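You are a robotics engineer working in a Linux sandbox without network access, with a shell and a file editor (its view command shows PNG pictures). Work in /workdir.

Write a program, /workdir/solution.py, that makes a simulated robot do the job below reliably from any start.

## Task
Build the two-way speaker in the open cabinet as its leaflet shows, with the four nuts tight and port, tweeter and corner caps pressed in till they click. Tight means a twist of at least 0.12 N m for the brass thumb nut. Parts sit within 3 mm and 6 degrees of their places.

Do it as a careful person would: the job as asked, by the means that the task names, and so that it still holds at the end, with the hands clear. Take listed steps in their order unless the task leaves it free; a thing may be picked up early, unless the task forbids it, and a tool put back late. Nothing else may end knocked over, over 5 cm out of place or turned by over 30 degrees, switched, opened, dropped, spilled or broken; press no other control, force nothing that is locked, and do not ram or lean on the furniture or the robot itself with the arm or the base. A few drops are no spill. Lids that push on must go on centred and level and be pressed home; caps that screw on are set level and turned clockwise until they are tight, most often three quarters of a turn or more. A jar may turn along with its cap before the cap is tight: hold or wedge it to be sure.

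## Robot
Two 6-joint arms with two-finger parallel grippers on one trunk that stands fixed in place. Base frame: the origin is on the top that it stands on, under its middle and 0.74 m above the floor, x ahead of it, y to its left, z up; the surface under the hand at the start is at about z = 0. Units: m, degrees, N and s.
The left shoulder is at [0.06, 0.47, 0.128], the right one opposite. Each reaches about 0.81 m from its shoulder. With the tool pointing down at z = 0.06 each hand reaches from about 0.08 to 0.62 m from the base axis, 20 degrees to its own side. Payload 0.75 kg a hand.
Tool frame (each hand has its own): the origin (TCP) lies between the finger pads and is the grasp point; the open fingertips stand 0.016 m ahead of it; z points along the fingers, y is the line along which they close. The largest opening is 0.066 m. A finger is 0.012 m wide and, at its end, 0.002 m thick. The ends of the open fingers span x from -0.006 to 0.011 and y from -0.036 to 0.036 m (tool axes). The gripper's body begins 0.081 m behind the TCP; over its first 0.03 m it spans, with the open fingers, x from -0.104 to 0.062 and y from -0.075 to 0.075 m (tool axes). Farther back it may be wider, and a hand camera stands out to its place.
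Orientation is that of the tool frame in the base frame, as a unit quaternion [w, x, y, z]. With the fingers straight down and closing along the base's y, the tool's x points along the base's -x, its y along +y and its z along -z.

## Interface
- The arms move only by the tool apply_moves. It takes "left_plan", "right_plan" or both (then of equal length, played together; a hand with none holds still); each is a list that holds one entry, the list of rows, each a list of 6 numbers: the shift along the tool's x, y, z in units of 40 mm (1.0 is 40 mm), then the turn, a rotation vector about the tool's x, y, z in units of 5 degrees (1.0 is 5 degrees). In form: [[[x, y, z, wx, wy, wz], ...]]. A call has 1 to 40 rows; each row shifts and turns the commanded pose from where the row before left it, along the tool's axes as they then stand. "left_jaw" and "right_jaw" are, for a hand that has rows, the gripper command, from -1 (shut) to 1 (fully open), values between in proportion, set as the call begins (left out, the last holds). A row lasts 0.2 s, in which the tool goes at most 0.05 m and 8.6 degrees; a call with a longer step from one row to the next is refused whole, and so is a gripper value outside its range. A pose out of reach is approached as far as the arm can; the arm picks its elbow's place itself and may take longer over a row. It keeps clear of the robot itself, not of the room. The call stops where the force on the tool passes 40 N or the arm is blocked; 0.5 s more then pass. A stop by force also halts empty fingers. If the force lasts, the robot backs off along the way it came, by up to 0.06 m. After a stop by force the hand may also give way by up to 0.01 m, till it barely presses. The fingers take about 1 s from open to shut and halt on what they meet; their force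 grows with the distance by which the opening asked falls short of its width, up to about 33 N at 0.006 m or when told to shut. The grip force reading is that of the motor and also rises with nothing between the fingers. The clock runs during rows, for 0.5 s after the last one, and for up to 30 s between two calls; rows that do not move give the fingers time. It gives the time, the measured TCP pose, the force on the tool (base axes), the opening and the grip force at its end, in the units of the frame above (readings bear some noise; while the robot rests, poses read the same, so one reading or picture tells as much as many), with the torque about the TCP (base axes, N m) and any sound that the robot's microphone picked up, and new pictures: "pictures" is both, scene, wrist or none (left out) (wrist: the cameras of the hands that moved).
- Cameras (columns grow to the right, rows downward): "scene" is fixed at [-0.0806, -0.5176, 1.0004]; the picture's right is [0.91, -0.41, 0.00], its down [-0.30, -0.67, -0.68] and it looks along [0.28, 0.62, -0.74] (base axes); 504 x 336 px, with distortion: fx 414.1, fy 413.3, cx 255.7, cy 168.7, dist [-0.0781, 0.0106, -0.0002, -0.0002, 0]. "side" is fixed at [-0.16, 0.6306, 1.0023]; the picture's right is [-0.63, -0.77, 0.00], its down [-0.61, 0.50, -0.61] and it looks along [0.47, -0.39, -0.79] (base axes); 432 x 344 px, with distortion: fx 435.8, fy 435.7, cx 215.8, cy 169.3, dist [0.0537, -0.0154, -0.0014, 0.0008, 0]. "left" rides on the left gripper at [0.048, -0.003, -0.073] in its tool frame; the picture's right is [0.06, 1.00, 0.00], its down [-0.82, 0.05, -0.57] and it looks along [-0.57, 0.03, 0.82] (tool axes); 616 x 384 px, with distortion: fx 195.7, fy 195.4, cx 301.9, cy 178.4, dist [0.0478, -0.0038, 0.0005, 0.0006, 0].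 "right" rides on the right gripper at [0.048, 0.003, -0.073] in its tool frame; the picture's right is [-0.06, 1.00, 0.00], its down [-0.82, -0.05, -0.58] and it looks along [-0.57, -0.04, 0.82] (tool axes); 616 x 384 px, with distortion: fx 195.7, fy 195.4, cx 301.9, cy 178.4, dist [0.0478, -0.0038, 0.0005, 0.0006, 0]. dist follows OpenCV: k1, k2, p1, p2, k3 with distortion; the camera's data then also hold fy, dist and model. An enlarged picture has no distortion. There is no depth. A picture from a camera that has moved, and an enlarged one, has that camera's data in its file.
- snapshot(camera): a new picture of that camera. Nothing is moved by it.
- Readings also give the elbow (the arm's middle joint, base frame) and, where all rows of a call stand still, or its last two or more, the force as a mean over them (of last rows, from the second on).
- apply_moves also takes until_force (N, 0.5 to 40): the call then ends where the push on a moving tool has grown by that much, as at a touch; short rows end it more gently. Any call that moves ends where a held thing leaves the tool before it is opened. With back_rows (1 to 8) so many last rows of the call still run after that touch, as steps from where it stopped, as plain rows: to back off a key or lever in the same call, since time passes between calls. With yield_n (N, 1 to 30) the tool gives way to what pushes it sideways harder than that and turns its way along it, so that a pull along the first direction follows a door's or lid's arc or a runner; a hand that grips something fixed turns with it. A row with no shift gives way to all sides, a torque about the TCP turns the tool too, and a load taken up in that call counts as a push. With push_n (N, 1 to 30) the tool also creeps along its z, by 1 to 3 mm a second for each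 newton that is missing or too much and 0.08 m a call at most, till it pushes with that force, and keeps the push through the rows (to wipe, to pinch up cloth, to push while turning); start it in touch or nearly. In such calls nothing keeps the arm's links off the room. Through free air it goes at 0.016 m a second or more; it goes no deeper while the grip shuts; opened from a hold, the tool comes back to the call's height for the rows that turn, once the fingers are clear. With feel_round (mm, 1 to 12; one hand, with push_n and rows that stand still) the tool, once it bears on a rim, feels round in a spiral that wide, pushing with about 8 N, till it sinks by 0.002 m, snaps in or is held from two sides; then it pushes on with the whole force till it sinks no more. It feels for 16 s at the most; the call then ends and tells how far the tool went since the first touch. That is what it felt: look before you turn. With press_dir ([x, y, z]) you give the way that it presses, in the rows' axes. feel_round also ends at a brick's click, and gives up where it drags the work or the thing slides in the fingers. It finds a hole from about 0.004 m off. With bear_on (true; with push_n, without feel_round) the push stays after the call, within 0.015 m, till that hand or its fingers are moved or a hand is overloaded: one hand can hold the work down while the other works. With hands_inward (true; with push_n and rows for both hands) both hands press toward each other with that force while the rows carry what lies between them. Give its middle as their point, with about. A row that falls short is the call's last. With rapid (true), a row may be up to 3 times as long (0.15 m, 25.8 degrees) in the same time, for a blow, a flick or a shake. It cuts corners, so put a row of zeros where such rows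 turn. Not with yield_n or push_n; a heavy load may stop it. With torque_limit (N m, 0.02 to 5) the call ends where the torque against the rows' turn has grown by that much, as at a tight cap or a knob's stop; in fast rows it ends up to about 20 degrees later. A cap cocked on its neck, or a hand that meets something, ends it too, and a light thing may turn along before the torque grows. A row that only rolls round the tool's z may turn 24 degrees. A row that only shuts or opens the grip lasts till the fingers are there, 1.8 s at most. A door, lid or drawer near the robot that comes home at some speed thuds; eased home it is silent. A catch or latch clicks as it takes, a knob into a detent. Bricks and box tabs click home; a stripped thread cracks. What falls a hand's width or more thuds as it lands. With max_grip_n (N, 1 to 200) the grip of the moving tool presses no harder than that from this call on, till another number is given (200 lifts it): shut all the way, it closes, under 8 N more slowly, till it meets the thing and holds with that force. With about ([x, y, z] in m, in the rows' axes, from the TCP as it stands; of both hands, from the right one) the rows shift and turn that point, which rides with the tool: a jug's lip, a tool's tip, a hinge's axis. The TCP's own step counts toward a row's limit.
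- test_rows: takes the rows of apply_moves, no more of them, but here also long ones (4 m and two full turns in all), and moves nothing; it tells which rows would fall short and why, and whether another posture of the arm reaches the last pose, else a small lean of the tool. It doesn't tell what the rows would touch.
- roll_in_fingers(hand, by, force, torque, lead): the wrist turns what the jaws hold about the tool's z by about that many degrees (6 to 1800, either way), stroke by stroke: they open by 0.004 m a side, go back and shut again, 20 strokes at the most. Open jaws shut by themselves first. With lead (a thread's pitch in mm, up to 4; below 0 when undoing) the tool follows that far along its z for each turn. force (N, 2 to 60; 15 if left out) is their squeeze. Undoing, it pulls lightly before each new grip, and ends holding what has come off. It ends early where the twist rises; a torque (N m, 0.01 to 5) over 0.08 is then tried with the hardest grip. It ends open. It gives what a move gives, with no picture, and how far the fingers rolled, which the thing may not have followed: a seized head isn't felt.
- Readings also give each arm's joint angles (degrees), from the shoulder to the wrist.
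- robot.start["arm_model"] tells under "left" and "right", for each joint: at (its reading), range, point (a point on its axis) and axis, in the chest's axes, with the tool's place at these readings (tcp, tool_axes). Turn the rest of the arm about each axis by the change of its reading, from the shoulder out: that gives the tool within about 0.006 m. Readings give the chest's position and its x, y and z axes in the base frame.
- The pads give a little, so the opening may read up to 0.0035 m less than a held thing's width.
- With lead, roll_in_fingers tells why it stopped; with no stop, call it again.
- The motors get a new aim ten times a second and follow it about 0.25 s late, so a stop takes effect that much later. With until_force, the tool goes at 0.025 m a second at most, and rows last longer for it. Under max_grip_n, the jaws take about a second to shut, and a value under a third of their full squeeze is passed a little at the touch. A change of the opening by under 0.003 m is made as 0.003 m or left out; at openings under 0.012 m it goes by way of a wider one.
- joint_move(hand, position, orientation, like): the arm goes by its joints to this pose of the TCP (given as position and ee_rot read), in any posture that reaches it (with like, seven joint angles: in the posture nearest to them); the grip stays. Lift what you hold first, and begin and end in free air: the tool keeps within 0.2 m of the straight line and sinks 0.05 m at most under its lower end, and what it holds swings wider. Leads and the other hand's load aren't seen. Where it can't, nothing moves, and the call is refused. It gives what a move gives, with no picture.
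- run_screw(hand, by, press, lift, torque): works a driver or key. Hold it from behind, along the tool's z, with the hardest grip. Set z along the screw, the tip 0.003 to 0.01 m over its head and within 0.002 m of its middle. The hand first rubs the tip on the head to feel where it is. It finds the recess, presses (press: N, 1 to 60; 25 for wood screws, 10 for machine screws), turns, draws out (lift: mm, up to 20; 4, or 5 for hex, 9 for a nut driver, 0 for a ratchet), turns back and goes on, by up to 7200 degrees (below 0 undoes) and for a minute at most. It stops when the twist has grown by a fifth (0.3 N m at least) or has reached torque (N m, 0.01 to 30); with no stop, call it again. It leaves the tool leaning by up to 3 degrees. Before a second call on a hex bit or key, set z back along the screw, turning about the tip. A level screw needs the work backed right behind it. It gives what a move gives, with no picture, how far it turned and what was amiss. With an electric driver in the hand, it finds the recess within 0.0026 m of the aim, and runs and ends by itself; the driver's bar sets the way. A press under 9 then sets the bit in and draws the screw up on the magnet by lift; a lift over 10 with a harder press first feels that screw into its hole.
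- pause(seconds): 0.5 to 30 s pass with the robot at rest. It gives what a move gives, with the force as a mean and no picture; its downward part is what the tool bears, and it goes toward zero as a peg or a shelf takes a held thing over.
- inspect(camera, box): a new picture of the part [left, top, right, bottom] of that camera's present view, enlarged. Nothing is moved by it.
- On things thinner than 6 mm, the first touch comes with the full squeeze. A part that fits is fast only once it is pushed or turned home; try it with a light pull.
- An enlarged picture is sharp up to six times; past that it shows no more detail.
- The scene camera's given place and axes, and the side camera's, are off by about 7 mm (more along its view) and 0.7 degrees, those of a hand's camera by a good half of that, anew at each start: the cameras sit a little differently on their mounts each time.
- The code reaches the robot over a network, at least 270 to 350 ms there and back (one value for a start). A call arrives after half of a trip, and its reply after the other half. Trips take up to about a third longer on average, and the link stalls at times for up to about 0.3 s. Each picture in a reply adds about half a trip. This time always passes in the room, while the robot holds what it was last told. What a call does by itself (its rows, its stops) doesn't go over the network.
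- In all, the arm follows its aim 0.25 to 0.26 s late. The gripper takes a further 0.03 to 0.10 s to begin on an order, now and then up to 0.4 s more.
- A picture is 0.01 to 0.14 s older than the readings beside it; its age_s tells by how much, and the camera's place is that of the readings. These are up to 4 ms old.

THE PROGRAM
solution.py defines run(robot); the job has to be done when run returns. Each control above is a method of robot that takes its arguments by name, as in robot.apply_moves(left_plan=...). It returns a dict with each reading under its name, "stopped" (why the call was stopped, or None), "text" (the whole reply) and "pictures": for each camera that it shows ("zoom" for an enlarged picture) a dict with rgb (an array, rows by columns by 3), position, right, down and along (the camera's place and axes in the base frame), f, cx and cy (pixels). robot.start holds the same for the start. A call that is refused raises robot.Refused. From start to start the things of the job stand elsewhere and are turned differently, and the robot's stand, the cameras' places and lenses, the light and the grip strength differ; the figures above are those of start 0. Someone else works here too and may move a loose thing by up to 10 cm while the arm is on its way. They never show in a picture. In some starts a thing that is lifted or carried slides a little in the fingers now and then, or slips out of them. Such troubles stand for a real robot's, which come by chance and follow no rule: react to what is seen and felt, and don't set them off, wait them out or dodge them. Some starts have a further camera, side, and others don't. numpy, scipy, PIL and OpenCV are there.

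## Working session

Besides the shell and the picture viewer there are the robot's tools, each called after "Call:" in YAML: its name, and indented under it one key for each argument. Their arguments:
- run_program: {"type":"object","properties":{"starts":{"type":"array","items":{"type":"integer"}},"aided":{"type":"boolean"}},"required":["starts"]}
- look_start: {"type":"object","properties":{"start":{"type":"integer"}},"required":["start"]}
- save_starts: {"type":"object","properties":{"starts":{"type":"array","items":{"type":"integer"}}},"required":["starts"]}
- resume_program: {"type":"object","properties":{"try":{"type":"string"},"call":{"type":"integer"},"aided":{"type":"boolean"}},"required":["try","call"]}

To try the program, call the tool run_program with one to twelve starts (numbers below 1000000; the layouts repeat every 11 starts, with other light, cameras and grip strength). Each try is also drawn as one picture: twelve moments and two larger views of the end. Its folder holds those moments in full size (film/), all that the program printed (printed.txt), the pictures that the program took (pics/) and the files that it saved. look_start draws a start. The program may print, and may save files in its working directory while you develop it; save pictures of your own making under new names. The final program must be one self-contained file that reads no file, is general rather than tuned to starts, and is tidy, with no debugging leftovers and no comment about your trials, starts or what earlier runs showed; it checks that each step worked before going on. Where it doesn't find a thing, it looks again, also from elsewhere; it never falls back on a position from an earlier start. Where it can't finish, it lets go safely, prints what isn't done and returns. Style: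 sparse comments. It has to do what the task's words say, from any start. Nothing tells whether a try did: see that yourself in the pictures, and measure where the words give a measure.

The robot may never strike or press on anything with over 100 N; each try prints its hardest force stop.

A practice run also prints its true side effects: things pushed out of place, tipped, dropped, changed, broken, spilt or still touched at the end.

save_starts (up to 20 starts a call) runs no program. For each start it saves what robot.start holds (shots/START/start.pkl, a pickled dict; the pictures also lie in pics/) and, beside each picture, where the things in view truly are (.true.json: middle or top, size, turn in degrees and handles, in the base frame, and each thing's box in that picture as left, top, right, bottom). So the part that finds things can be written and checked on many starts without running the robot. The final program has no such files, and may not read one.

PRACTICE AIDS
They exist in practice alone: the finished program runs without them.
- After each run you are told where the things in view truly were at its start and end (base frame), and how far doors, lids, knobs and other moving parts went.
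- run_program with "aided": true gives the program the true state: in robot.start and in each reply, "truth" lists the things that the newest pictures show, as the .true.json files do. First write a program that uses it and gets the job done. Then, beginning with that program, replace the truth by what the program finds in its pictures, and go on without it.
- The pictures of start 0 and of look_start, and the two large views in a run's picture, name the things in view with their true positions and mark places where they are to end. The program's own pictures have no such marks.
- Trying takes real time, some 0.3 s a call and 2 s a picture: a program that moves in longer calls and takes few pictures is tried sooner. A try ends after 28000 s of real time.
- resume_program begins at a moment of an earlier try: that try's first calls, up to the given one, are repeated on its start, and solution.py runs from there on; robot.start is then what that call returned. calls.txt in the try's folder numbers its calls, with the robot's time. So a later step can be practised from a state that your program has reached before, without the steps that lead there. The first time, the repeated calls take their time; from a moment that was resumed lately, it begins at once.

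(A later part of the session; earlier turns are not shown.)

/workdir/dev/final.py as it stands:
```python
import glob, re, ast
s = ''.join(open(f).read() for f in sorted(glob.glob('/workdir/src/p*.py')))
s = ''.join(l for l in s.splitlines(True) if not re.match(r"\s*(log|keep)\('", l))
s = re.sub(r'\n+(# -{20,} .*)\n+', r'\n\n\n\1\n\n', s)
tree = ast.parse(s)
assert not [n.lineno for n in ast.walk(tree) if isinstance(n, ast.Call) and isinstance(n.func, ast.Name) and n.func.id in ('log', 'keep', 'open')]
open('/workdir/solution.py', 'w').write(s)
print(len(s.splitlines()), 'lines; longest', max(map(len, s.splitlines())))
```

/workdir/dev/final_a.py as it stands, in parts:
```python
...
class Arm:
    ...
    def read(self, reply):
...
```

View /workdir/runs/052_start127/film.png

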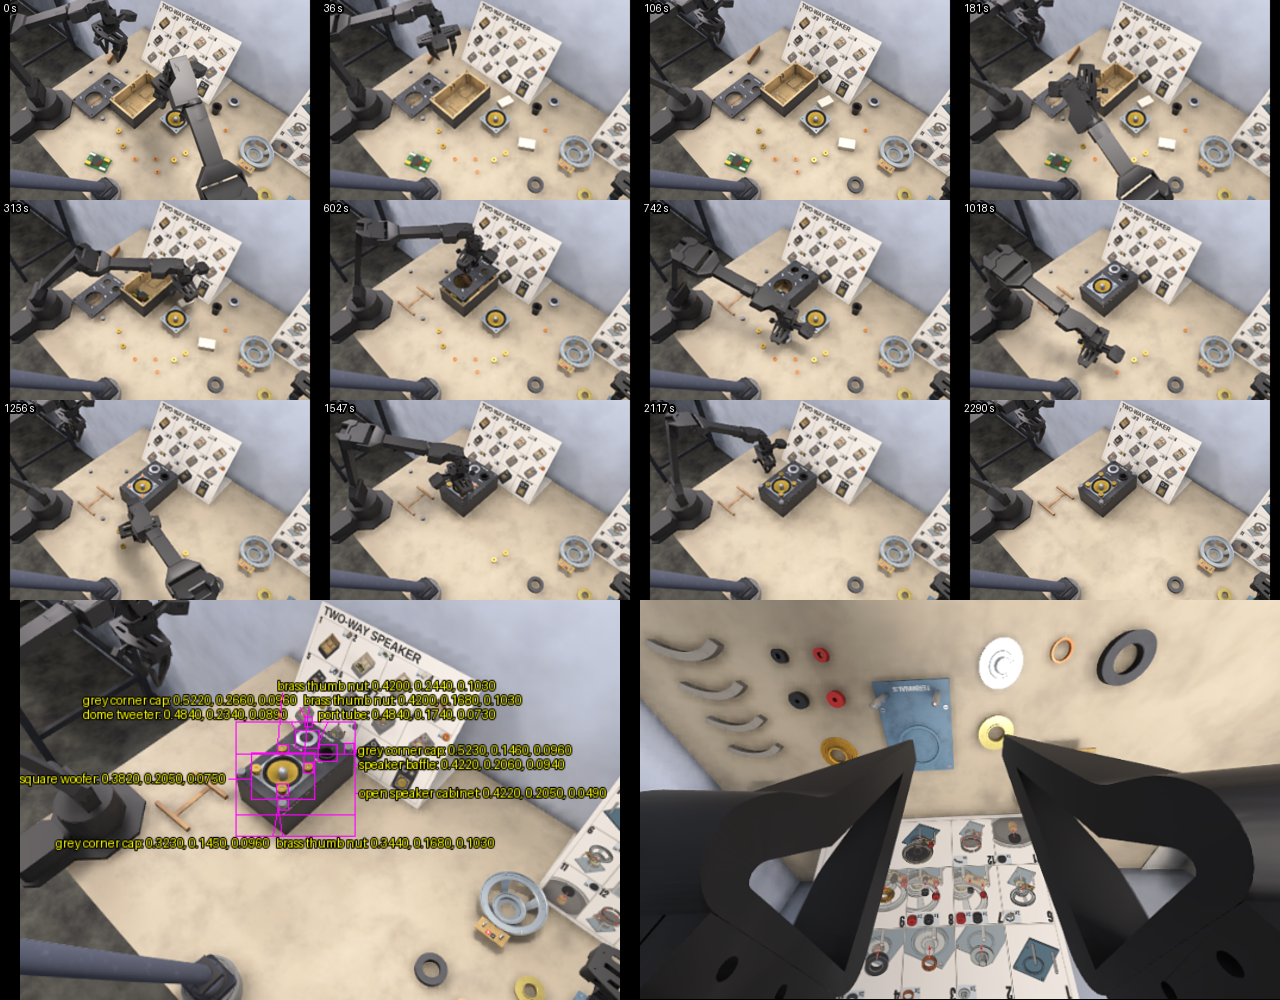

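```bash
cd /workdir && python3 dev/final.py && md5sum solution.py && cp solution.py dev/final_a.py && python3 -c "import ast;ast.parse(open('solution.py').read())" && grep -n "^import\|^from" solution.py
```

```text
2246 lines; longest 120
870ef555045fb182315ceb194976684f  solution.py
2:from itertools import cycle, product
4:import cv2
5:import numpy as np
6:from scipy.optimize import least_squares
7:from scipy.spatial.transform import Rotation
```

Call:
run_program:
  starts: [128,129,130,131,132,133,134,135,136,137,138]

```text
start 128: the program ran to its end; ended at 2437 s after 1318 calls; force stops 0; side effects: none; picture: runs/053_start128/film.png
truly, at the start (base frame, m): open speaker cabinet middle [0.335, 0.198, 0.049], turned -89.0 degrees; crossover board middle [0.108, 0.225, 0.013], turned -178.0 degrees; wooden brace middle [0.448, 0.514, 0.015], turned -135.0 degrees; damping block middle [0.65, -0.077, 0.015], turned 93.0 degrees; damping block middle [0.441, -0.107, 0.015], turned -91.0 degrees; speaker baffle middle [0.336, 0.366, 0.026], turned -94.0 degrees; square woofer middle [0.248, 0.034, 0.028], turned 82.0 degrees; orange washer middle [0.093, 0.004, 0.003], turned -88.0 degrees; orange washer middle [0.423, -0.053, 0.003], turned -139.0 degrees; orange washer middle [0.486, 0.099, 0.003], turned 165.0 degrees; orange washer middle [0.151, 0.115, 0.003], turned 144.0 degrees; port tube middle [0.357, -0.113, 0.024], turned -92.0 degrees; dome tweeter middle [0.439, 0.018, 0.014], turned -104.0 degrees; brass thumb nut middle [0.559, -0.126, 0.006], turned 18.0 degrees; grey corner cap middle [0.119, 0.305, 0.007], turned -10.0 degrees; brass thumb nut middle [0.5, -0.023, 0.006], turned 180.0 degrees
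truly, at the end (base frame, m): open speaker cabinet middle [0.334, 0.202, 0.049], turned -90.0 degrees; crossover board middle [0.287, 0.202, 0.026], turned 90.0 degrees; wooden brace middle [0.346, 0.202, 0.063], turned 90.0 degrees; damping block middle [0.393, 0.177, 0.024], turned -90.0 degrees; damping block middle [0.394, 0.229, 0.024], turned 90.0 degrees; speaker baffle middle [0.334, 0.202, 0.094], turned -90.0 degrees; square woofer middle [0.295, 0.203, 0.075], turned 90.0 degrees; orange washer middle [0.257, 0.165, 0.094], turned -85.0 degrees; orange washer middle [0.332, 0.165, 0.094], turned -62.0 degrees; orange washer middle [0.333, 0.24, 0.094], turned -66.0 degrees; orange washer middle [0.257, 0.24, 0.094], turned -155.0 degrees; port tube middle [0.396, 0.17, 0.073], turned -46.0 degrees; dome tweeter middle [0.397, 0.23, 0.089], turned -73.0 degrees; brass thumb nut middle [0.332, 0.164, 0.103], turned 70.0 degrees; grey corner cap middle [0.234, 0.262, 0.096], turned 21.0 degrees; brass thumb nut middle [0.333, 0.24, 0.103], turned -29.0 degrees
The speaker is built.

start 129: the program ran to its end; ended at 2202 s after 1171 calls; force stops 0; side effects: none; picture: runs/053_start129/film.png
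truly, at the start (base frame, m): open speaker cabinet middle [0.318, 0.188, 0.049], turned 92.0 degrees; crossover board middle [0.357, -0.172, 0.013], turned 3.0 degrees; wooden brace middle [0.089, 0.258, 0.015], turned 80.0 degrees; damping block middle [0.481, 0.072, 0.015], turned -87.0 degrees; damping block middle [0.494, -0.007, 0.015], turned -108.0 degrees; speaker baffle middle [0.361, 0.401, 0.025], turned -6.0 degrees; square woofer middle [0.357, 0.022, 0.028], turned -91.0 degrees; orange washer middle [0.122, -0.031, 0.003], turned -177.0 degrees; orange washer middle [0.201, 0.017, 0.003], turned -56.0 degrees; orange washer middle [0.135, 0.065, 0.003], turned -159.0 degrees; orange washer middle [0.206, -0.054, 0.003], turned -157.0 degrees; port tube middle [0.336, -0.085, 0.024], turned -63.0 degrees; dome tweeter middle [0.523, -0.119, 0.014], turned -79.0 degrees; brass thumb nut middle [0.087, 0.026, 0.006], turned 155.0 degrees; grey corner cap middle [0.244, 0.472, 0.007], turned -110.0 degrees; brass thumb nut middle [0.506, 0.127, 0.006], turned -142.0 degrees
truly, at the end (base frame, m): open speaker cabinet middle [0.318, 0.183, 0.049], turned 91.0 degrees; crossover board middle [0.366, 0.184, 0.026], turned -89.0 degrees; wooden brace middle [0.306, 0.183, 0.063], turned 91.0 degrees; damping block middle [0.258, 0.157, 0.024], turned -89.0 degrees; damping block middle [0.258, 0.208, 0.024], turned -88.0 degrees; speaker baffle middle [0.319, 0.183, 0.094], turned 91.0 degrees; square woofer middle [0.358, 0.185, 0.075], turned 1.0 degrees; orange washer middle [0.322, 0.145, 0.094], turned 109.0 degrees; orange washer middle [0.395, 0.222, 0.094], turned 66.0 degrees; orange washer middle [0.398, 0.146, 0.094], turned -127.0 degrees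; port tube middle [0.256, 0.214, 0.073], turned 169.0 degrees; dome tweeter middle [0.257, 0.154, 0.089], turned -30.0 degrees; brass thumb nut middle [0.398, 0.147, 0.103], turned 33.0 degrees; grey corner cap middle [0.419, 0.126, 0.096], turned -151.0 degrees; brass thumb nut middle [0.396, 0.223, 0.103], turned -70.0 degrees; grey corner cap middle [0.217, 0.241, 0.096], turned 142.0 degrees
The speaker is built.

start 130: the program ran to its end; ended at 2258 s after 1221 calls; force stops 0; side effects: none; picture: runs/053_start130/film.png
truly, at the start (base frame, m): open speaker cabinet middle [0.363, 0.187, 0.049], turned -91.0 degrees; crossover board middle [0.169, 0.126, 0.013], turned -155.0 degrees; wooden brace middle [0.407, 0.505, 0.015], turned -1.0 degrees; damping block middle [0.47, 0.069, 0.015], turned -93.0 degrees; damping block middle [0.473, -0.184, 0.015], turned 99.0 degrees; speaker baffle middle [0.392, 0.36, 0.024], turned -86.0 degrees; square woofer middle [0.327, 0.034, 0.028], turned -94.0 degrees; orange washer middle [0.252, -0.067, 0.003], turned -16.0 degrees; orange washer middle [0.391, -0.068, 0.003], turned 52.0 degrees; orange washer middle [0.035, -0.07, 0.003], turned -39.0 degrees; orange washer middle [0.246, -0.01, 0.003], turned -128.0 degrees; port tube middle [0.126, -0.033, 0.024], turned -129.0 degrees; dome tweeter middle [0.67, -0.062, 0.014], turned 49.0 degrees; brass thumb nut middle [0.419, 0.009, 0.006], turned 117.0 degrees; grey corner cap middle [0.136, 0.266, 0.007], turned -161.0 degrees; brass thumb nut middle [0.141, 0.04, 0.006], turned 54.0 degrees
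truly, at the end (base frame, m): open speaker cabinet middle [0.362, 0.188, 0.049], turned -91.0 degrees; crossover board middle [0.315, 0.189, 0.026], turned -91.0 degrees; wooden brace middle [0.374, 0.188, 0.063], turned -91.0 degrees; damping block middle [0.422, 0.213, 0.024], turned -92.0 degrees; damping block middle [0.422, 0.161, 0.024], turned 88.0 degrees; speaker baffle middle [0.362, 0.189, 0.094], turned -92.0 degrees; square woofer middle [0.321, 0.19, 0.075], turned -91.0 degrees; orange washer middle [0.361, 0.226, 0.094], turned 102.0 degrees; orange washer middle [0.359, 0.151, 0.094], turned 144.0 degrees; orange washer middle [0.284, 0.153, 0.094], turned -160.0 degrees; orange washer middle [0.285, 0.229, 0.094], turned -127.0 degrees; port tube middle [0.423, 0.155, 0.073], turned -147.0 degrees; dome tweeter middle [0.425, 0.215, 0.089], turned 107.0 degrees; brass thumb nut middle [0.361, 0.227, 0.103], turned -166.0 degrees; grey corner cap middle [0.261, 0.131, 0.096], turned 138.0 degrees; brass thumb nut middle [0.285, 0.229, 0.103], turned 73.0 degrees
The speaker is built.

start 131: the program ran to its end; ended at 2346 s after 1268 calls; force stops 0; side effects: none; picture: runs/053_start131/film.png
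truly, at the start (base frame, m): open speaker cabinet middle [0.378, 0.242, 0.049], turned -93.0 degrees; crossover board middle [0.101, 0.162, 0.013], turned -27.0 degrees; wooden brace middle [0.494, 0.545, 0.015], turned 156.0 degrees; damping block middle [0.479, 0.124, 0.015], turned -98.0 degrees; damping block middle [0.49, 0.05, 0.015], turned -90.0 degrees; speaker baffle middle [0.369, 0.422, 0.026], turned -91.0 degrees; square woofer middle [0.374, 0.097, 0.028], turned -83.0 degrees; orange washer middle [0.287, 0.037, 0.003], turned 67.0 degrees; orange washer middle [0.372, -0.127, 0.003], turned 143.0 degrees; orange washer middle [0.265, -0.105, 0.003], turned 96.0 degrees; orange washer middle [0.396, 0.015, 0.003], turned -135.0 degrees; port tube middle [0.479, -0.017, 0.024], turned 53.0 degrees; dome tweeter middle [0.155, -0.14, 0.014], turned -126.0 degrees; brass thumb nut middle [0.179, 0.357, 0.006], turned 52.0 degrees; grey corner cap middle [0.208, 0.273, 0.007], turned 106.0 degrees; brass thumb nut middle [0.272, 0.138, 0.006], turned 95.0 degrees
truly, at the end (base frame, m): open speaker cabinet middle [0.381, 0.251, 0.049], turned -96.0 degrees; crossover board middle [0.333, 0.256, 0.026], turned -96.0 degrees; wooden brace middle [0.393, 0.25, 0.063], turned 84.0 degrees; damping block middle [0.443, 0.271, 0.024], turned -97.0 degrees; damping block middle [0.438, 0.22, 0.024], turned -97.0 degrees; speaker baffle middle [0.381, 0.252, 0.094], turned -96.0 degrees; square woofer middle [0.341, 0.256, 0.075], turned -7.0 degrees; orange washer middle [0.308, 0.298, 0.094], turned 53.0 degrees; orange washer middle [0.375, 0.214, 0.094], turned 168.0 degrees; orange washer middle [0.383, 0.289, 0.094], turned -163.0 degrees; orange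 washer middle [0.299, 0.223, 0.094], turned 145.0 degrees; port tube middle [0.439, 0.213, 0.073], turned 77.0 degrees; dome tweeter middle [0.445, 0.273, 0.089], turned -149.0 degrees; brass thumb nut middle [0.307, 0.298, 0.103], turned 66.0 degrees; grey corner cap middle [0.275, 0.202, 0.096], turned -6.0 degrees; brass thumb nut middle [0.299, 0.222, 0.103], turned 14.0 degrees
The speaker is built.

start 132: the program ran to its end; ended at 1907 s after 1074 calls; force stops 0; side effects: none; picture: runs/053_start132/film.png
truly, at the start (base frame, m): open speaker cabinet middle [0.378, 0.306, 0.049], turned -92.0 degrees; crossover board middle [0.084, 0.141, 0.013], turned 17.0 degrees; wooden brace middle [0.478, 0.625, 0.015], turned -180.0 degrees; damping block middle [0.257, 0.179, 0.015], turned 60.0 degrees; damping block middle [0.483, 0.115, 0.015], turned -120.0 degrees; speaker baffle middle [0.395, 0.513, 0.022], turned -92.0 degrees; square woofer middle [0.373, 0.147, 0.028], turned -95.0 degrees; orange washer middle [0.178, 0.181, 0.003], turned -175.0 degrees; orange washer middle [0.283, -0.08, 0.003], turned -157.0 degrees; orange washer middle [0.177, 0.016, 0.003], turned -62.0 degrees; orange washer middle [0.168, 0.132, 0.003], turned 95.0 degrees; port tube middle [0.363, 0.009, 0.024], turned 180.0 degrees; dome tweeter middle [0.344, -0.078, 0.014], turned 179.0 degrees; brass thumb nut middle [0.312, -0.002, 0.006], turned 174.0 degrees; grey corner cap middle [0.203, 0.334, 0.007], turned -37.0 degrees; brass thumb nut middle [0.226, 0.079, 0.006], turned -62.0 degrees
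truly, at the end (base frame, m): open speaker cabinet middle [0.375, 0.309, 0.049], turned -92.0 degrees; crossover board middle [0.327, 0.311, 0.026], turned 88.0 degrees; wooden brace middle [0.387, 0.309, 0.063], turned -92.0 degrees; damping block middle [0.436, 0.333, 0.024], turned -92.0 degrees; damping block middle [0.434, 0.282, 0.024], turned -92.0 degrees; speaker baffle middle [0.375, 0.31, 0.094], turned -92.0 degrees; square woofer middle [0.335, 0.311, 0.075], turned -93.0 degrees; orange washer middle [0.299, 0.35, 0.094], turned -159.0 degrees; orange washer middle [0.372, 0.272, 0.094], turned 112.0 degrees; orange washer middle [0.375, 0.347, 0.094], turned 56.0 degrees; orange washer middle [0.296, 0.275, 0.094], turned 31.0 degrees; port tube middle [0.436, 0.275, 0.073], turned 148.0 degrees; dome tweeter middle [0.438, 0.335, 0.089], turned -153.0 degrees; brass thumb nut middle [0.375, 0.348, 0.103], turned -99.0 degrees; grey corner cap middle [0.477, 0.366, 0.096], turned 142.0 degrees; brass thumb nut middle [0.296, 0.274, 0.103], turned -152.0 degrees
The speaker is built.

start 133: the program ran to its end; ended at 2189 s after 1213 calls; force stops 0; side effects: none; picture: runs/053_start133/film.png
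truly, at the start (base frame, m): open speaker cabinet middle [0.24, 0.206, 0.049], turned 93.0 degrees; crossover board middle [0.255, 0.019, 0.013], turned -94.0 degrees; wooden brace middle [0.488, 0.292, 0.015], turned 71.0 degrees; damping block middle [0.491, 0.172, 0.015], turned -7.0 degrees; damping block middle [0.274, -0.098, 0.015], turned -74.0 degrees; speaker baffle middle [0.245, 0.438, 0.026], turned 176.0 degrees; square woofer middle [0.357, 0.036, 0.028], turned -90.0 degrees; orange washer middle [0.523, -0.165, 0.003], turned 76.0 degrees; orange washer middle [0.192, 0.029, 0.003], turned -102.0 degrees; orange washer middle [0.461, -0.099, 0.003], turned -127.0 degrees; orange washer middle [0.195, -0.09, 0.003], turned 52.0 degrees; port tube middle [0.617, -0.078, 0.024], turned 8.0 degrees; dome tweeter middle [0.38, -0.129, 0.014], turned -141.0 degrees; brass thumb nut middle [0.518, -0.117, 0.006], turned 24.0 degrees; grey corner cap middle [0.384, 0.249, 0.007], turned -146.0 degrees; brass thumb nut middle [0.406, 0.12, 0.006], turned 42.0 degrees
truly, at the end (base frame, m): open speaker cabinet middle [0.242, 0.212, 0.049], turned 93.0 degrees; crossover board middle [0.291, 0.215, 0.026], turned -87.0 degrees; wooden brace middle [0.231, 0.211, 0.063], turned 93.0 degrees; damping block middle [0.183, 0.182, 0.024], turned 93.0 degrees; damping block middle [0.18, 0.234, 0.024], turned 93.0 degrees; speaker baffle middle [0.242, 0.212, 0.094], turned 93.0 degrees; square woofer middle [0.282, 0.214, 0.075], turned 3.0 degrees; orange washer middle [0.242, 0.25, 0.094], turned 167.0 degrees; orange washer middle [0.322, 0.179, 0.094], turned -69.0 degrees; orange washer middle [0.246, 0.174, 0.094], turned -139.0 degrees; port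 tube middle [0.178, 0.24, 0.073], turned 12.0 degrees; dome tweeter middle [0.181, 0.181, 0.089], turned 87.0 degrees; brass thumb nut middle [0.242, 0.25, 0.103], turned 55.0 degrees; grey corner cap middle [0.339, 0.277, 0.096], turned -84.0 degrees; brass thumb nut middle [0.318, 0.254, 0.103], turned 153.0 degrees; grey corner cap middle [0.345, 0.157, 0.096], turned 52.0 degrees
The speaker is built.

start 134: the program ran to its end; ended at 2546 s after 1331 calls; force stops 0; side effects: none; picture: runs/053_start134/film.png
truly, at the start (base frame, m): open speaker cabinet middle [0.35, 0.198, 0.049], turned -90.0 degrees; crossover board middle [0.124, -0.151, 0.013], turned 4.0 degrees; wooden brace middle [0.296, 0.49, 0.015], turned 171.0 degrees; damping block middle [0.611, -0.114, 0.015], turned -157.0 degrees; damping block middle [0.485, 0.053, 0.015], turned -95.0 degrees; speaker baffle middle [0.325, 0.366, 0.026], turned -96.0 degrees; square woofer middle [0.335, 0.045, 0.028], turned -54.0 degrees; orange washer middle [0.241, 0.097, 0.003], turned -31.0 degrees; orange washer middle [0.469, 0.003, 0.003], turned 84.0 degrees; orange washer middle [0.254, -0.165, 0.003], turned -127.0 degrees; orange washer middle [0.488, -0.18, 0.003], turned 66.0 degrees; port tube middle [0.363, -0.181, 0.024], turned -68.0 degrees; dome tweeter middle [0.216, -0.082, 0.014], turned -93.0 degrees; brass thumb nut middle [0.462, -0.101, 0.006], turned -41.0 degrees; grey corner cap middle [0.503, 0.388, 0.007], turned -158.0 degrees; brass thumb nut middle [0.326, -0.066, 0.006], turned -162.0 degrees
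truly, at the end (base frame, m): open speaker cabinet middle [0.318, 0.194, 0.049], turned -90.0 degrees; crossover board middle [0.27, 0.194, 0.026], turned -90.0 degrees; wooden brace middle [0.33, 0.193, 0.063], turned 90.0 degrees; damping block middle [0.379, 0.168, 0.024], turned -91.0 degrees; damping block middle [0.378, 0.22, 0.024], turned -90.0 degrees; speaker baffle middle [0.318, 0.194, 0.094], turned -90.0 degrees; square woofer middle [0.277, 0.194, 0.075], turned -90.0 degrees; orange washer middle [0.24, 0.232, 0.094], turned 14.0 degrees; orange washer middle [0.24, 0.156, 0.094], turned -22.0 degrees; orange washer middle [0.316, 0.231, 0.094], turned 24.0 degrees; orange washer middle [0.315, 0.156, 0.094], turned 153.0 degrees; port tube middle [0.379, 0.161, 0.073], turned -35.0 degrees; dome tweeter middle [0.38, 0.221, 0.089], turned -108.0 degrees; brass thumb nut middle [0.315, 0.156, 0.103], turned 17.0 degrees; grey corner cap middle [0.418, 0.133, 0.096], turned 143.0 degrees; brass thumb nut middle [0.316, 0.232, 0.103], turned 4.0 degrees
The speaker is built.

start 135: the program ran to its end; ended at 2206 s after 1202 calls; force stops 0; side effects: none; picture: runs/053_start135/film.png
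truly, at the start (base frame, m): open speaker cabinet middle [0.406, 0.183, 0.049], turned -90.0 degrees; crossover board middle [0.202, 0.359, 0.013], turned -153.0 degrees; wooden brace middle [0.563, 0.507, 0.015], turned 59.0 degrees; damping block middle [0.474, 0.033, 0.015], turned 69.0 degrees; damping block middle [0.14, 0.085, 0.015], turned 20.0 degrees; speaker baffle middle [0.405, 0.351, 0.026], turned -89.0 degrees; square woofer middle [0.35, 0.009, 0.028], turned -166.0 degrees; orange washer middle [0.103, -0.143, 0.003], turned 89.0 degrees; orange washer middle [0.163, -0.088, 0.003], turned 15.0 degrees; orange washer middle [0.354, -0.084, 0.003], turned 7.0 degrees; orange washer middle [0.471, -0.171, 0.003], turned -69.0 degrees; port tube middle [0.299, -0.1, 0.024], turned -99.0 degrees; dome tweeter middle [0.607, -0.099, 0.014], turned 11.0 degrees; brass thumb nut middle [0.442, -0.057, 0.006], turned 88.0 degrees; grey corner cap middle [0.236, 0.452, 0.007], turned -10.0 degrees; brass thumb nut middle [0.536, -0.09, 0.006], turned 170.0 degrees
truly, at the end (base frame, m): open speaker cabinet middle [0.404, 0.186, 0.049], turned -92.0 degrees; crossover board middle [0.356, 0.189, 0.026], turned 87.0 degrees; wooden brace middle [0.416, 0.186, 0.063], turned -92.0 degrees; damping block middle [0.462, 0.159, 0.024], turned 88.0 degrees; damping block middle [0.465, 0.211, 0.024], turned 88.0 degrees; speaker baffle middle [0.403, 0.187, 0.094], turned -92.0 degrees; square woofer middle [0.364, 0.189, 0.075], turned 178.0 degrees; orange washer middle [0.324, 0.152, 0.094], turned 42.0 degrees; orange washer middle [0.327, 0.227, 0.094], turned 66.0 degrees; port tube middle [0.464, 0.153, 0.073], turned -116.0 degrees; dome tweeter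 middle [0.466, 0.213, 0.089], turned 55.0 degrees; brass thumb nut middle [0.403, 0.225, 0.103], turned -157.0 degrees; grey corner cap middle [0.306, 0.25, 0.096], turned -57.0 degrees; brass thumb nut middle [0.4, 0.149, 0.103], turned -142.0 degrees; grey corner cap middle [0.502, 0.123, 0.096], turned -85.0 degrees; brass thumb nut middle [0.324, 0.151, 0.103], turned 111.0 degrees
The speaker is built.

start 136: the program ran to its end; ended at 2205 s after 1203 calls; force stops 0; side effects: none; picture: runs/053_start136/film.png
truly, at the start (base frame, m): open speaker cabinet middle [0.36, 0.19, 0.049], turned -90.0 degrees; crossover board middle [0.161, 0.248, 0.013], turned -158.0 degrees; wooden brace middle [0.455, 0.469, 0.015], turned -8.0 degrees; damping block middle [0.181, 0.151, 0.015], turned 109.0 degrees; damping block middle [0.617, -0.112, 0.015], turned 161.0 degrees; speaker baffle middle [0.358, 0.349, 0.026], turned -89.0 degrees; square woofer middle [0.341, 0.039, 0.028], turned 177.0 degrees; orange washer middle [0.266, -0.169, 0.003], turned 6.0 degrees; orange washer middle [0.257, -0.104, 0.003], turned 25.0 degrees; orange washer middle [0.263, 0.054, 0.003], turned 153.0 degrees; orange washer middle [0.491, -0.075, 0.003], turned 130.0 degrees; port tube middle [0.435, -0.127, 0.024], turned 30.0 degrees; dome tweeter middle [0.186, 0.061, 0.014], turned 168.0 degrees; brass thumb nut middle [0.43, 0.054, 0.006], turned -122.0 degrees; grey corner cap middle [0.274, 0.515, 0.007], turned -4.0 degrees; brass thumb nut middle [0.149, -0.15, 0.006], turned 70.0 degrees
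truly, at the end (base frame, m): open speaker cabinet middle [0.359, 0.192, 0.049], turned -90.0 degrees; crossover board middle [0.311, 0.192, 0.026], turned 90.0 degrees; wooden brace middle [0.371, 0.192, 0.063], turned -90.0 degrees; damping block middle [0.418, 0.219, 0.024], turned -90.0 degrees; damping block middle [0.42, 0.167, 0.024], turned -90.0 degrees; speaker baffle middle [0.358, 0.193, 0.094], turned -90.0 degrees; square woofer middle [0.318, 0.193, 0.075], turned 179.0 degrees; port tube middle [0.42, 0.161, 0.073], turned 31.0 degrees; dome tweeter middle [0.42, 0.221, 0.089], turned 153.0 degrees; brass thumb nut middle [0.28, 0.23, 0.103], turned -79.0 degrees; grey corner cap middle [0.259, 0.132, 0.096], turned -154.0 degrees; brass thumb nut middle [0.356, 0.231, 0.103], turned 165.0 degrees; grey corner cap middle [0.459, 0.252, 0.096], turned -111.0 degrees; brass thumb nut middle [0.356, 0.155, 0.103], turned -44.0 degrees; grey corner cap middle [0.259, 0.252, 0.096], turned 93.0 degrees; brass thumb nut middle [0.28, 0.154, 0.103], turned -177.0 degrees
The speaker is built.

start 137: the program ran to its end; ended at 2389 s after 1334 calls; force stops 0; side effects: none; picture: runs/053_start137/film.png
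truly, at the start (base frame, m): open speaker cabinet middle [0.367, 0.201, 0.049], turned -95.0 degrees; crossover board middle [0.183, 0.079, 0.013], turned -109.0 degrees; wooden brace middle [0.506, 0.476, 0.015], turned 79.0 degrees; damping block middle [0.451, 0.011, 0.015], turned -91.0 degrees; damping block middle [0.483, -0.071, 0.015], turned 180.0 degrees; speaker baffle middle [0.264, 0.445, 0.026], turned -168.0 degrees; square woofer middle [0.306, 0.042, 0.028], turned 90.0 degrees; orange washer middle [0.155, 0.225, 0.003], turned -145.0 degrees; orange washer middle [0.392, 0.053, 0.003], turned -114.0 degrees; orange washer middle [0.321, -0.126, 0.003], turned 48.0 degrees; orange washer middle [0.505, -0.159, 0.003], turned 16.0 degrees; port tube middle [0.56, -0.065, 0.024], turned 93.0 degrees; dome tweeter middle [0.259, -0.137, 0.014], turned -92.0 degrees; brass thumb nut middle [0.389, 0.005, 0.006], turned 81.0 degrees; grey corner cap middle [0.143, 0.328, 0.007], turned -120.0 degrees; brass thumb nut middle [0.414, -0.08, 0.006], turned 84.0 degrees
truly, at the end (base frame, m): open speaker cabinet middle [0.368, 0.203, 0.049], turned -95.0 degrees; crossover board middle [0.321, 0.207, 0.026], turned -95.0 degrees; wooden brace middle [0.38, 0.201, 0.063], turned -95.0 degrees; damping block middle [0.43, 0.225, 0.024], turned -95.0 degrees; damping block middle [0.425, 0.173, 0.024], turned -95.0 degrees; speaker baffle middle [0.368, 0.204, 0.094], turned -95.0 degrees; square woofer middle [0.329, 0.206, 0.075], turned 175.0 degrees; orange washer middle [0.294, 0.248, 0.094], turned -129.0 degrees; port tube middle [0.426, 0.166, 0.073], turned 117.0 degrees; dome tweeter middle [0.432, 0.226, 0.089], turned -83.0 degrees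; brass thumb nut middle [0.287, 0.173, 0.103], turned -24.0 degrees; grey corner cap middle [0.274, 0.272, 0.096], turned -105.0 degrees; brass thumb nut middle [0.369, 0.242, 0.103], turned -125.0 degrees; grey corner cap middle [0.263, 0.153, 0.096], turned -152.0 degrees; brass thumb nut middle [0.362, 0.166, 0.103], turned 128.0 degrees; grey corner cap middle [0.462, 0.134, 0.096], turned 145.0 degrees
The speaker is built.

start 138: the program ran to its end; ended at 2173 s after 1207 calls; force stops 0; side effects: none; picture: runs/053_start138/film.png
truly, at the start (base frame, m): open speaker cabinet middle [0.36, 0.19, 0.049], turned -90.0 degrees; crossover board middle [0.056, 0.12, 0.013], turned -69.0 degrees; wooden brace middle [0.474, 0.505, 0.015], turned 21.0 degrees; damping block middle [0.485, 0.044, 0.015], turned -108.0 degrees; damping block middle [0.386, -0.143, 0.015], turned -149.0 degrees; speaker baffle middle [0.268, 0.355, 0.026], turned -89.0 degrees; square woofer middle [0.381, 0.012, 0.028], turned -93.0 degrees; orange washer middle [0.18, -0.072, 0.003], turned -63.0 degrees; orange washer middle [0.16, 0.025, 0.003], turned -75.0 degrees; orange washer middle [0.212, -0.033, 0.003], turned 27.0 degrees; orange washer middle [0.497, -0.161, 0.003], turned 108.0 degrees; port tube middle [0.542, -0.078, 0.024], turned 75.0 degrees; dome tweeter middle [0.634, -0.11, 0.014], turned -90.0 degrees; brass thumb nut middle [0.165, 0.095, 0.006], turned -171.0 degrees; grey corner cap middle [0.46, 0.308, 0.007], turned 150.0 degrees; brass thumb nut middle [0.306, -0.104, 0.006], turned 69.0 degrees
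truly, at the end (base frame, m): open speaker cabinet middle [0.356, 0.194, 0.049], turned -91.0 degrees; crossover board middle [0.307, 0.195, 0.026], turned -91.0 degrees; wooden brace middle [0.368, 0.194, 0.063], turned -91.0 degrees; damping block middle [0.415, 0.219, 0.024], turned -91.0 degrees; damping block middle [0.416, 0.168, 0.024], turned -91.0 degrees; speaker baffle middle [0.355, 0.194, 0.094], turned -91.0 degrees; square woofer middle [0.315, 0.194, 0.075], turned -91.0 degrees; orange washer middle [0.354, 0.232, 0.094], turned 54.0 degrees; orange washer middle [0.278, 0.234, 0.094], turned -48.0 degrees; orange washer middle [0.276, 0.158, 0.094], turned -33.0 degrees; port tube middle [0.417, 0.161, 0.073], turned 78.0 degrees; dome tweeter middle [0.418, 0.221, 0.089], turned -76.0 degrees; brass thumb nut middle [0.277, 0.158, 0.103], turned 117.0 degrees; grey corner cap middle [0.455, 0.133, 0.096], turned 89.0 degrees; brass thumb nut middle [0.353, 0.156, 0.103], turned 107.0 degrees; grey corner cap middle [0.457, 0.253, 0.096], turned 154.0 degrees
The speaker is built.
```

```bash
cd /workdir && ls runs/053_start128 runs/053_start128/film && ls runs/053_start128/pics | tail -8 && tail -5 runs/053_start128/calls.txt | cut -c1-400 && grep -n "roll_in" runs/053_start128/calls.txt | cut -c1-400 | head -8
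```

```text
runs/053_start128:
calls.txt
film
film.png
pics
printed.txt
solution.py

runs/053_start128/film:
00_0s.png
01_36s.png
02_114s.png
03_203s.png
04_340s.png
05_533s.png
06_824s.png
07_1015s.png
08_1252s.png
09_1543s.png
10_2113s.png
11_2437s.png
980_zoom.json
980_zoom.png
985_zoom.json
985_zoom.png
990_zoom.json
990_zoom.png
995_zoom.json
995_zoom.png
1314 2429.2 s snapshot
1315 2429.8 s inspect
1316 2431.3 s apply_moves
1317 2435.6 s apply_moves
1318 2436.9 s apply_moves
```

```bash
cd /workdir && cat src/p7_build.py
```

```text
# ---------------------------------------------------------------- the job

class Seat:
    """A part's place in the cabinet's frame.

    The part starts to go in when it is entry above that place, and sinks by itself till it is rest above it.
    A part that snaps in has a ledge to press on: the opening of the fingers for that, and the ledge's height.
    The camera sees the place best with the hand moved by peek along its x."""

    def __init__(self, kind, T, entry, rest=0., lean=0., post=None, ledge=None, peek=0.):
        self.kind, self.T, self.entry, self.rest = kind, T, entry, rest
        self.lean, self.post, self.ledge, self.peek = lean, post, ledge, peek


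def on_posts(kind, places, z, entry, **more):
    """Seats that are turned so that the fingers close square to the diagonal, where they have room."""
    middle = np.mean(places, 0)
    poses = [flat(x, y, z, np.arctan2(np.sign(y - middle[1]), np.sign(x - middle[0]))) for x, y in places]
    return [Seat(kind, T, entry, peek=-10, **more) for T in poses]


SEATS = [Seat(BOARD, flat(0, -48, 13.4), 7.1),
         *(Seat(BLOCK, flat(26 * side, 60, 9, np.pi / 2), 5.6, lean=-7 * side * DEG) for side in (-1, 1)),
         Seat(BRACE, flat(0, 12, 48), 30.5, peek=10),
         Seat(BAFFLE, flat(0, 0, 80.4), 16.6),
         Seat(TWEETER, flat(*TWEETER_HOLE, 74.5), 14.3, rest=1.3, ledge=(39, 22.5)),
         Seat(PORT, flat(*PORT_HOLE, 49.3), 39.5, rest=1.3, ledge=(34, 48.1)),
         Seat(WOOFER, flat(*WOOFER_HOLE, 47.2), 18.8),
         *on_posts(WASHER, STUDS, 92.4, 15.6, post=stud_edges),
         *on_posts(NUT, STUDS, 97.4, 10.6, rest=4.3, post=stud_edges),
         *on_posts(CAP, PINS, 89.6, 7.4, rest=1.3, post=pin_edges, ledge=(0, 12.5))]
PROBES = np.array([(.3, 0, 0), (.3, 0, 0), (1.2, 0, 0), (-.9, 0, 0), (.3, 1, 0), (.3, -1, 0)])
STROKE = 150 * DEG
TIGHT = .22


def sits(off):
    return norm(off[:3]) < 3 and off[2] < 1.7 and norm(off[3:]) < 5 * DEG


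class Builder(Hands):
    def aim(self, seat, spin, height):
        """The left hand's pose that holds the part this high above its seat."""
        lean = pose(UP * BLOCK.shape[1] * abs(np.sin(seat.lean)), turn(0, seat.lean))
        return self.cabinet.T @ shifted(seat.T, height * UP) @ lean @ flat(0, 0, 0, spin) @ inv(self.left.grip)

    def ways_in(self, seat):
        """The turns and the least lean of the fingers at which the left hand reaches a seat without stretching."""
        arm, kind, T = self.left, seat.kind, self.cabinet.T @ seat.T
        ends = T, shifted(T, UP * self.height_over(seat))
        for bend in (54 * DEG, 45 * DEG, 0):
            for pitch in np.array([0] if kind is NUT else [0, -8, -16, -24, -32]) * DEG:
                spins = []
                for spin in kind.spins(np.pi):
                    poses = [Grasp(arm, spin, 0, pitch).tool(kind, end) for end in ends]
                    if self.strain(arm, poses) < np.inf and arm.joints(poses[0])[2] > bend:
                        spins.append(spin)
                if spins:
                    return [(spin, pitch) for spin in (spins if kind is BAFFLE else kind.turns())]
        raise Trouble(f"the place of the {kind.name} is out of reach")

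    def height_over(self, seat):
        return max(self.cabinet.height + 10 - seat.T[2, 3], seat.entry + (18 if seat.post else 10))

    @property
    def pitch(self):
        return self.seat_ways[0][1]

    def best_spin(self, seat, heights):
        def cost(spin):
            poses = [self.aim(seat, spin, height) for height in heights]
            camera = app(inv(self.cabinet.T) @ poses[0], (50, 0, 0))
            return self.strain(self.left, poses) + .5 * norm(camera[:2]) / 100

        spin = min(seat.kind.turns(np.pi), key=cost)
        if cost(spin) == np.inf:
            raise Setback(f"the place of the {seat.kind.name} is out of reach")
        return spin

    def sight_post(self, seat):
        """Takes the aim from the stud or pin itself."""
        arm, foot = self.left, self.cabinet.T @ flat(*seat.T[:2, 3])
        view = self.look(arm, app(foot, [(x, y, z) for x, y in outline(8.) for z in (90, 108)]))
        view.hide(arm.held.corners(view.tool @ arm.grip))
        found = locate([view], seat.post, foot, [1.2, 1.2, .05, 2e-4, 2e-4, 1e-3], 1)
        keep('post', view, T=found.T, post=seat.post.__name__)
        log('post', found.share, found.count, gap(foot, found.T)[:3])
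        if found.share > .7 and found.count > 20:
            self.cabinet.T = shifted(self.cabinet.T, found.T[:3, 3] - foot[:3, 3])

    def line_up(self, seat):
        """Looks at the part in the hand and at the speaker. Says whether the hand is still over the seat."""
        arm, before = self.left, self.cabinet.T
        self.check_held(arm)
        if tilt_of(pose(R=downward(0, self.pitch)) @ arm.grip) > 9 * DEG:
            raise Setback(f"the {seat.kind.name} hangs askew in the fingers")
        if seat.kind in (BAFFLE, WOOFER):
            if not self.follow_speaker() and self.scene_error is not None:
                self.scene_error = None
                self.find_speaker()
                return False
        elif not self.sight_speaker(arm):
            self.find_speaker()
            return False
        if seat.post:
            self.sight_post(seat)
        return norm(app(self.cabinet.T, seat.T[:3, 3]) - app(before, seat.T[:3, 3])) < 8

    def bring_over(self, seat):
        """Brings the held part over its seat. Returns the spin at which it is to go in."""
        arm, above = self.left, self.height_over(seat)
        for attempt in range(4):
            spin = self.best_spin(seat, (0, above))
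            self.travel(arm, self.aim(seat, spin, above) @ pose((seat.peek, 0, 0)))
            if self.line_up(seat):
                break
        else:
            raise Setback(f"the {seat.kind.name} could not be lined up with its place")
        if above > seat.entry + 25:
            arm.line(self.aim(seat, spin, above - 4), 4)
            arm.line(self.aim(seat, spin, seat.entry + 10), 9, rest=1)
            self.check_held(arm)
            before = self.cabinet.T
            seen = seat.kind not in (WOOFER, BRACE) and self.sight_speaker(arm)
            if seen and norm(gap(before, self.cabinet.T)[:2]) > 2.5:
                self.cabinet.T = before
        elif seat.post:
            arm.line(self.aim(seat, spin, seat.entry + 10), 6)
        return spin

    def lower(self, seat, spin, height, pace):
        """Lowers the part, which may touch. Returns how far above that height it stays."""
        arm, goal = self.left, self.aim(seat, spin, height)
        arm.line(goal, pace, rest=1, free=False)
        miss = (inv(self.cabinet.T) @ arm.tool @ arm.grip - inv(self.cabinet.T) @ goal @ arm.grip)[:3, 3]
        log('lower', height, miss, arm.reply['left_ft_force'], arm.opening)
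        return miss[2]

    def start_in(self, seat, spin):
        """A part that misses its way in is held up or tipped in the fingers. A washer may tip and still be on."""
        arm, grip = self.left, self.left.grip
        arm.settle(self.aim(seat, spin, seat.entry + 1), grip[:3, 3], .55 if seat.kind is WASHER else .8, 5, 3)
        for deep, lag in [(6, 3.2)] + [(13, 4.5)] * (seat.kind is BRACE):
            if self.lower(seat, spin, seat.entry - deep, 1.) > lag or not self.sight_held(arm):
                return False
            if tilt_of(inv(grip) @ arm.grip) > (17 if seat.kind is WASHER else 4) * DEG or gap(grip, arm.grip)[2] > 2:
                return False
        arm.grip = pose(arm.grip[:3, 3], grip[:3, :3])
        return True

    def sink(self, seat, spin, height):
        """Says whether the part goes down as far as it should by itself."""
        lag, end = 0, seat.rest - 2
        while height > end and lag < 4.5:
            height = max(height - 12, end)
            lag = self.lower(seat, spin, height, 2.5)
        return height + lag < seat.rest + 2.3

    def insert(self, seat, probes):
        arm = self.left
        for attempt in range(4):
            spin = self.bring_over(seat)
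            probe = arm.tool[:3, :3] @ next(probes) * (.85 if seat.post else 1.2)
            self.cabinet.T = shifted(self.cabinet.T, probe)
            entered = self.start_in(seat, spin) and self.sink(seat, spin, seat.entry - 6)
            self.cabinet.T = shifted(self.cabinet.T, -probe)
            if entered:
                return spin
            log('not in')
            arm.relax()
            arm.line(shifted(arm.tool, UP * (seat.T[2, 3] + seat.entry + 8 - (arm.tool @ arm.grip)[2, 3])), 4)
        raise Setback(f"the {seat.kind.name} would not go in")

    def clicked(self):
        return "snap" in self.left.sounds or "click" in self.left.sounds

    def press_home(self, seat, spin):
        """Sets the fingertips on top of the part, and presses harder and harder till there is a click."""
        arm, (opening, ledge) = self.left, seat.ledge
        tip = np.array([7.5 if self.pitch else PAD, 0, TIP])
        T = self.cabinet.T @ seat.T @ pose(UP * (ledge + seat.rest), downward(spin, self.pitch)) @ pose(-tip)
        arm.line(shifted(T, 8 * UP), 4)
        arm.jaws(opening)
        arm.settle(shifted(T, 2 * UP), tip, 1., 5, 3)
        arm.line(shifted(T, -UP), 1., rest=1, free=False)
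        for _ in range(10):
            if self.clicked() or arm.press(5, 3, 1):
                break
            log('press', app(inv(self.cabinet.T), app(arm.tool, tip)) - UP * ledge, arm.reply['left_ft_force'], arm.opening)
        arm.relax()
        arm.line(shifted(T, 6 * UP), 4)
        return self.clicked()

    def tighten(self, twists):
        """Turns a snug nut on in small steps. Says whether it is tight; None if it turns out to run freely.

        Past tight the fingers slide on it, and turning on then would wring them off it."""
        arm = self.left
        for step in range(12):
            arm.roll(5 * DEG, 6 * DEG)
            twists.append(arm.reply["left_moment"][2])
            borne = np.sum(np.array(twists) > .16)
            if step and (np.mean(twists[-2:]) > TIGHT or twists[-1] > TIGHT + .035 or borne > 5):
                log('tight', twists)
                return True
            if step and twists[-1] < .04 and max(twists[-min(step + 1, 3):]) > .15:
                log('slid', twists)
                return False
        log('not tight', twists)
        return None

    def centre_on_nut(self, seat, rise=0.):
        """Brings the open fingers round a nut on its stud. They may have strayed, or have dragged the speaker along."""
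        arm, nut = self.left, Thing(NUT, shifted(self.cabinet.T @ seat.T, 2 * UP))
        expected = app(nut.T, 9 * UP)
        if self.sight(arm, nut):
            self.cabinet.T = shifted(self.cabinet.T, (app(nut.T, 9 * UP) - expected) * (1, 1, 0))
        goal = app(self.cabinet.T @ seat.T, (0, 0, 5.5 + TIP + rise))
        miss = arm.tool[:3, 3] - goal
        log('stroke', miss, 'nut moved', app(nut.T, 9 * UP) - expected, 'in tool', app(inv(arm.tool), app(nut.T, 9 * UP)))
        if norm(miss[:2]) > 2 or abs(miss[2]) > 2.7:
            arm.settle(pose(goal, downward(yaw_of(arm.tool @ pose(R=downward(0))))), within=1.2, drop=3, tries=2)

    def screw_on(self, seat, twists):
        """Runs the nut down stroke by stroke. Says whether it is tight. twists holds what it has borne so far."""
        arm = self.left
        arm.held, snug = None, bool(twists)
        for _ in range(16):
            if snug:
                tight, snug = self.tighten(twists), False
                if tight is not None:
                    return tight
            else:
                stopped = arm.roll(max(arm.q[5] + STROKE, DEG), 20 * DEG, torque_limit=.09)
                snug = bool(stopped) or arm.reply["left_moment"][2] > .14
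            arm.jaws(NUT.width + 16)
            arm.roll(arm.q[5] - STROKE, 23 * DEG)
            self.centre_on_nut(seat)
            arm.jaws(0)
            if not self.grips(arm, NUT):
                break
        return False

    def sight_seat(self, seat, spin, views, frames):
        """How far the part's hold lies from where it belongs; None if the part isn't surely seen near there.

        The new picture counts together with the earlier views. frames holds the cabinet's pose in each."""
        kind, guess = seat.kind, seat.T @ flat(0, 0, 0, spin)
        twist, hold = .02 if kind.period else .001, pose(kind.hold[:3, 3])
        views.insert(0, self.look(self.left, Thing(kind, self.cabinet.T @ guess).corners(margin=15 if views else 5), 1))
        frames.insert(0, inv(views[0].eye) @ self.cabinet.T)
        model = self.appearance(plain(kind.edges), self.cabinet.T @ guess)
        seated, raised = (locate(views, model, guess, [1.5, 1.5, rise, .015 * rise, .015 * rise, twist], 2, frames)
                          for rise in (.05, 2))
        for rise in np.array([.35, .7, 1]) * seat.entry if max(seated.share, raised.share) < .7 else ():
            found = locate(views, model, shifted(guess, UP * rise), [4, 4, 4, .08, .08, 3 * twist], 2, frames)
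            raised = found if found.share > max(raised.share, seated.share + .15) else raised
        found = raised if raised.share > seated.share + .1 and raised.T[2, 3] > guess[2, 3] else seated
        off = gap(guess @ hold, found.T @ hold)
        log('seat both', seated.share, gap(guess, seated.T)[:3], raised.share, gap(guess, raised.T)[:3])
        keep('seat', views[0], T=self.cabinet.T @ found.T, kind=seat.kind.name, cab=self.cabinet.T, spin=spin)
        log('seat', seat.kind.name, found.share, found.count, off[:3], off[3:] / DEG)
        return off if found.share > (.55 if views[1:] else .7) and norm(off[:2]) < 12 else None

    def inspect_seat(self, seat, spin):
        """Looks at a part that was let go: from where the hand is and, if it doesn't seem to sit, from elsewhere."""
        arm, off, views, frames = self.left, None, [], []
        for turned in (None, 0, 1.3):
            top = app(self.cabinet.T @ seat.T, UP * seat.kind.height)
            if turned is not None:
                T = self.vantage(arm, top, 140 + 1.5 * np.max(seat.kind.shape), arm.bearing(top) + turned)
                if T is None:
                    continue
                self.travel(arm, T)
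            if self.sight_speaker(arm):
                off = self.sight_seat(seat, spin, views, frames)
            elif seat.kind is not BAFFLE:
                self.find_speaker()
            if off is not None and (sits(off) or views[1:]):
                break
        return off

    def deliver(self, seat, probes):
        """Puts the part into its seat, and returns its spin. If it slips out right over the seat, it may fall in."""
        arm = self.left
        try:
            return self.insert(seat, probes)
        except Setback:
            spin = min(seat.kind.turns(np.pi), key=lambda spin: norm(gap(arm.tool, self.aim(seat, spin, 0))[3:]))
            above = self.aim(seat, spin, self.height_over(seat) + 5)
            arm.jaws(0)
            if arm.opening > 3 or norm((arm.tool - above)[:2, 3]) > 15:
                raise
        log('SETBACK lost over the seat')
        arm.held = None
        arm.line(above @ pose((seat.peek, 0, 0)), 8, rest=1)
        arm.jaws(seat.kind.width + 7)
        return spin

    def fasten(self, seat, spin, twists):
        """Screws the part on or presses it home if it needs that, and leaves it. Says whether it is fast."""
        arm = self.left
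        fast = seat.kind is not NUT or self.screw_on(seat, twists)
        if seat.kind is not NUT:
            arm.relax()
        opening = min(max(arm.opening, seat.kind.width - 2) + 9, FULL_OPENING)
        self.let_go(arm, opening)
        above = shifted(arm.tool, UP * HOVER)
        if seat.ledge and not self.clicked():
            fast = self.press_home(seat, spin)
        arm.line(above, 8, rest=1, opening=opening)
        if seat.peek > 0:
            arm.line(above @ pose((seat.peek, 0, -10)), 8, rest=1)
        return fast

    def regrip(self, seat, spin, off):
        """Goes back to a part that lies so far off its place. Unless turning or pressing will do, it is lifted out."""
        arm, kind = self.left, seat.kind
        arm.grip = shifted(arm.grip, pad_point(kind) - app(arm.grip, kind.hold[:3, 3]))
        goal = shifted(self.aim(seat, spin, 0), turn(2, yaw_of(self.cabinet.T @ seat.T) + spin) @ off[:3])
        if norm(gap(arm.tool, shifted(goal, HOVER * UP))[:3]) > 7:
            self.travel(arm, shifted(goal, HOVER * UP))
        if kind is NUT:
            self.centre_on_nut(seat, off[2])
            arm.jaws(0)
        elif not seat.ledge or off[2] > 4:
            arm.settle(goal, drop=12, tries=2)
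            arm.jaws(0)
            if self.grips(arm, kind):
                arm.held = Thing(kind, arm.tool @ arm.grip)
                arm.line(shifted(arm.tool, UP * (seat.entry + 8)), 4, rest=1)
                self.sight_held(arm, 2.)

    def mount(self, seat, probes):
        arm, twists = self.left, []
        arm.sounds = ""
        for attempt in range(5):
            brought = bool(arm.held)
            if brought:
                spin = self.deliver(seat, probes)
            fast = bool(arm.held) == brought and self.fasten(seat, spin, twists)
            self.fitted.append(Thing(seat.kind, seat.T))
            self.cabinet.height = 110 if self.has(BAFFLE) else CABINET.height
            off = self.inspect_seat(seat, spin)
            if fast and off is not None and sits(off):
                return
            self.fitted.pop()
            log('NOT SEATED', fast)
            if off is None:
                self.search(seat.kind, app(self.cabinet.T, seat.T[:3, 3]))
                raise Setback(f"the {seat.kind.name} is not in its place")
            if attempt < 4:
                self.regrip(seat, spin, off)
        raise Trouble(f"the {seat.kind.name} could not be made fast in its place")

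    def install(self, seat):
        probes = cycle(PROBES)
        for attempt in range(10):
            try:
                if attempt:
                    self.recover()
                bare = not any(self.aboard(thing.T) for thing in self.loose(BAFFLE))
                if bare and attempt:
                    self.find_speaker()
                if bare and seat.kind in (BAFFLE, WOOFER):
                    self.mark_speaker()
                self.seat_ways = self.ways_in(seat)
                self.fetch(seat.kind)
                return self.mount(seat, probes)
            except Setback as setback:
                log('SETBACK', setback)
                trouble = setback
        raise Trouble(str(trouble))

    def prepare(self):
        for attempt in range(3):
            try:
                self.find_cabinet()
                self.calibrate()
                self.mark_speaker()
                views = self.survey()
                if any(self.missing(kind) for kind in KIT if kind.height > 20):
                    self.survey((.3, .25), views)
                return
            except Setback as setback:
                log('SETBACK', setback)
                trouble = setback
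        raise Trouble(str(trouble))

    def withdraw(self, arm):
        """Puts down whatever the hand holds, and takes it away."""
        if arm.held and arm.opening > 3:
            self.set_down(arm)
        self.let_go(arm, min(arm.opening + 9, FULL_OPENING))
        self.park(arm)


def run(robot):
    builder, to_do = Builder(robot), list(SEATS)
    try:
        builder.prepare()
        while to_do:
            builder.install(to_do[0])
            del to_do[0]
        print("The speaker is built.")
    except (Trouble, robot.Refused, ValueError, cv2.error) as trouble:
        print(f"Stopped: {trouble}. Not fitted: {', '.join(seat.kind.name for seat in to_do)}.")
    for arm in (builder.left, builder.right):
        try:
            builder.withdraw(arm)
        except (Trouble, robot.Refused) as trouble:
            print(f"The {arm.side} hand is not clear: {trouble}.")
```

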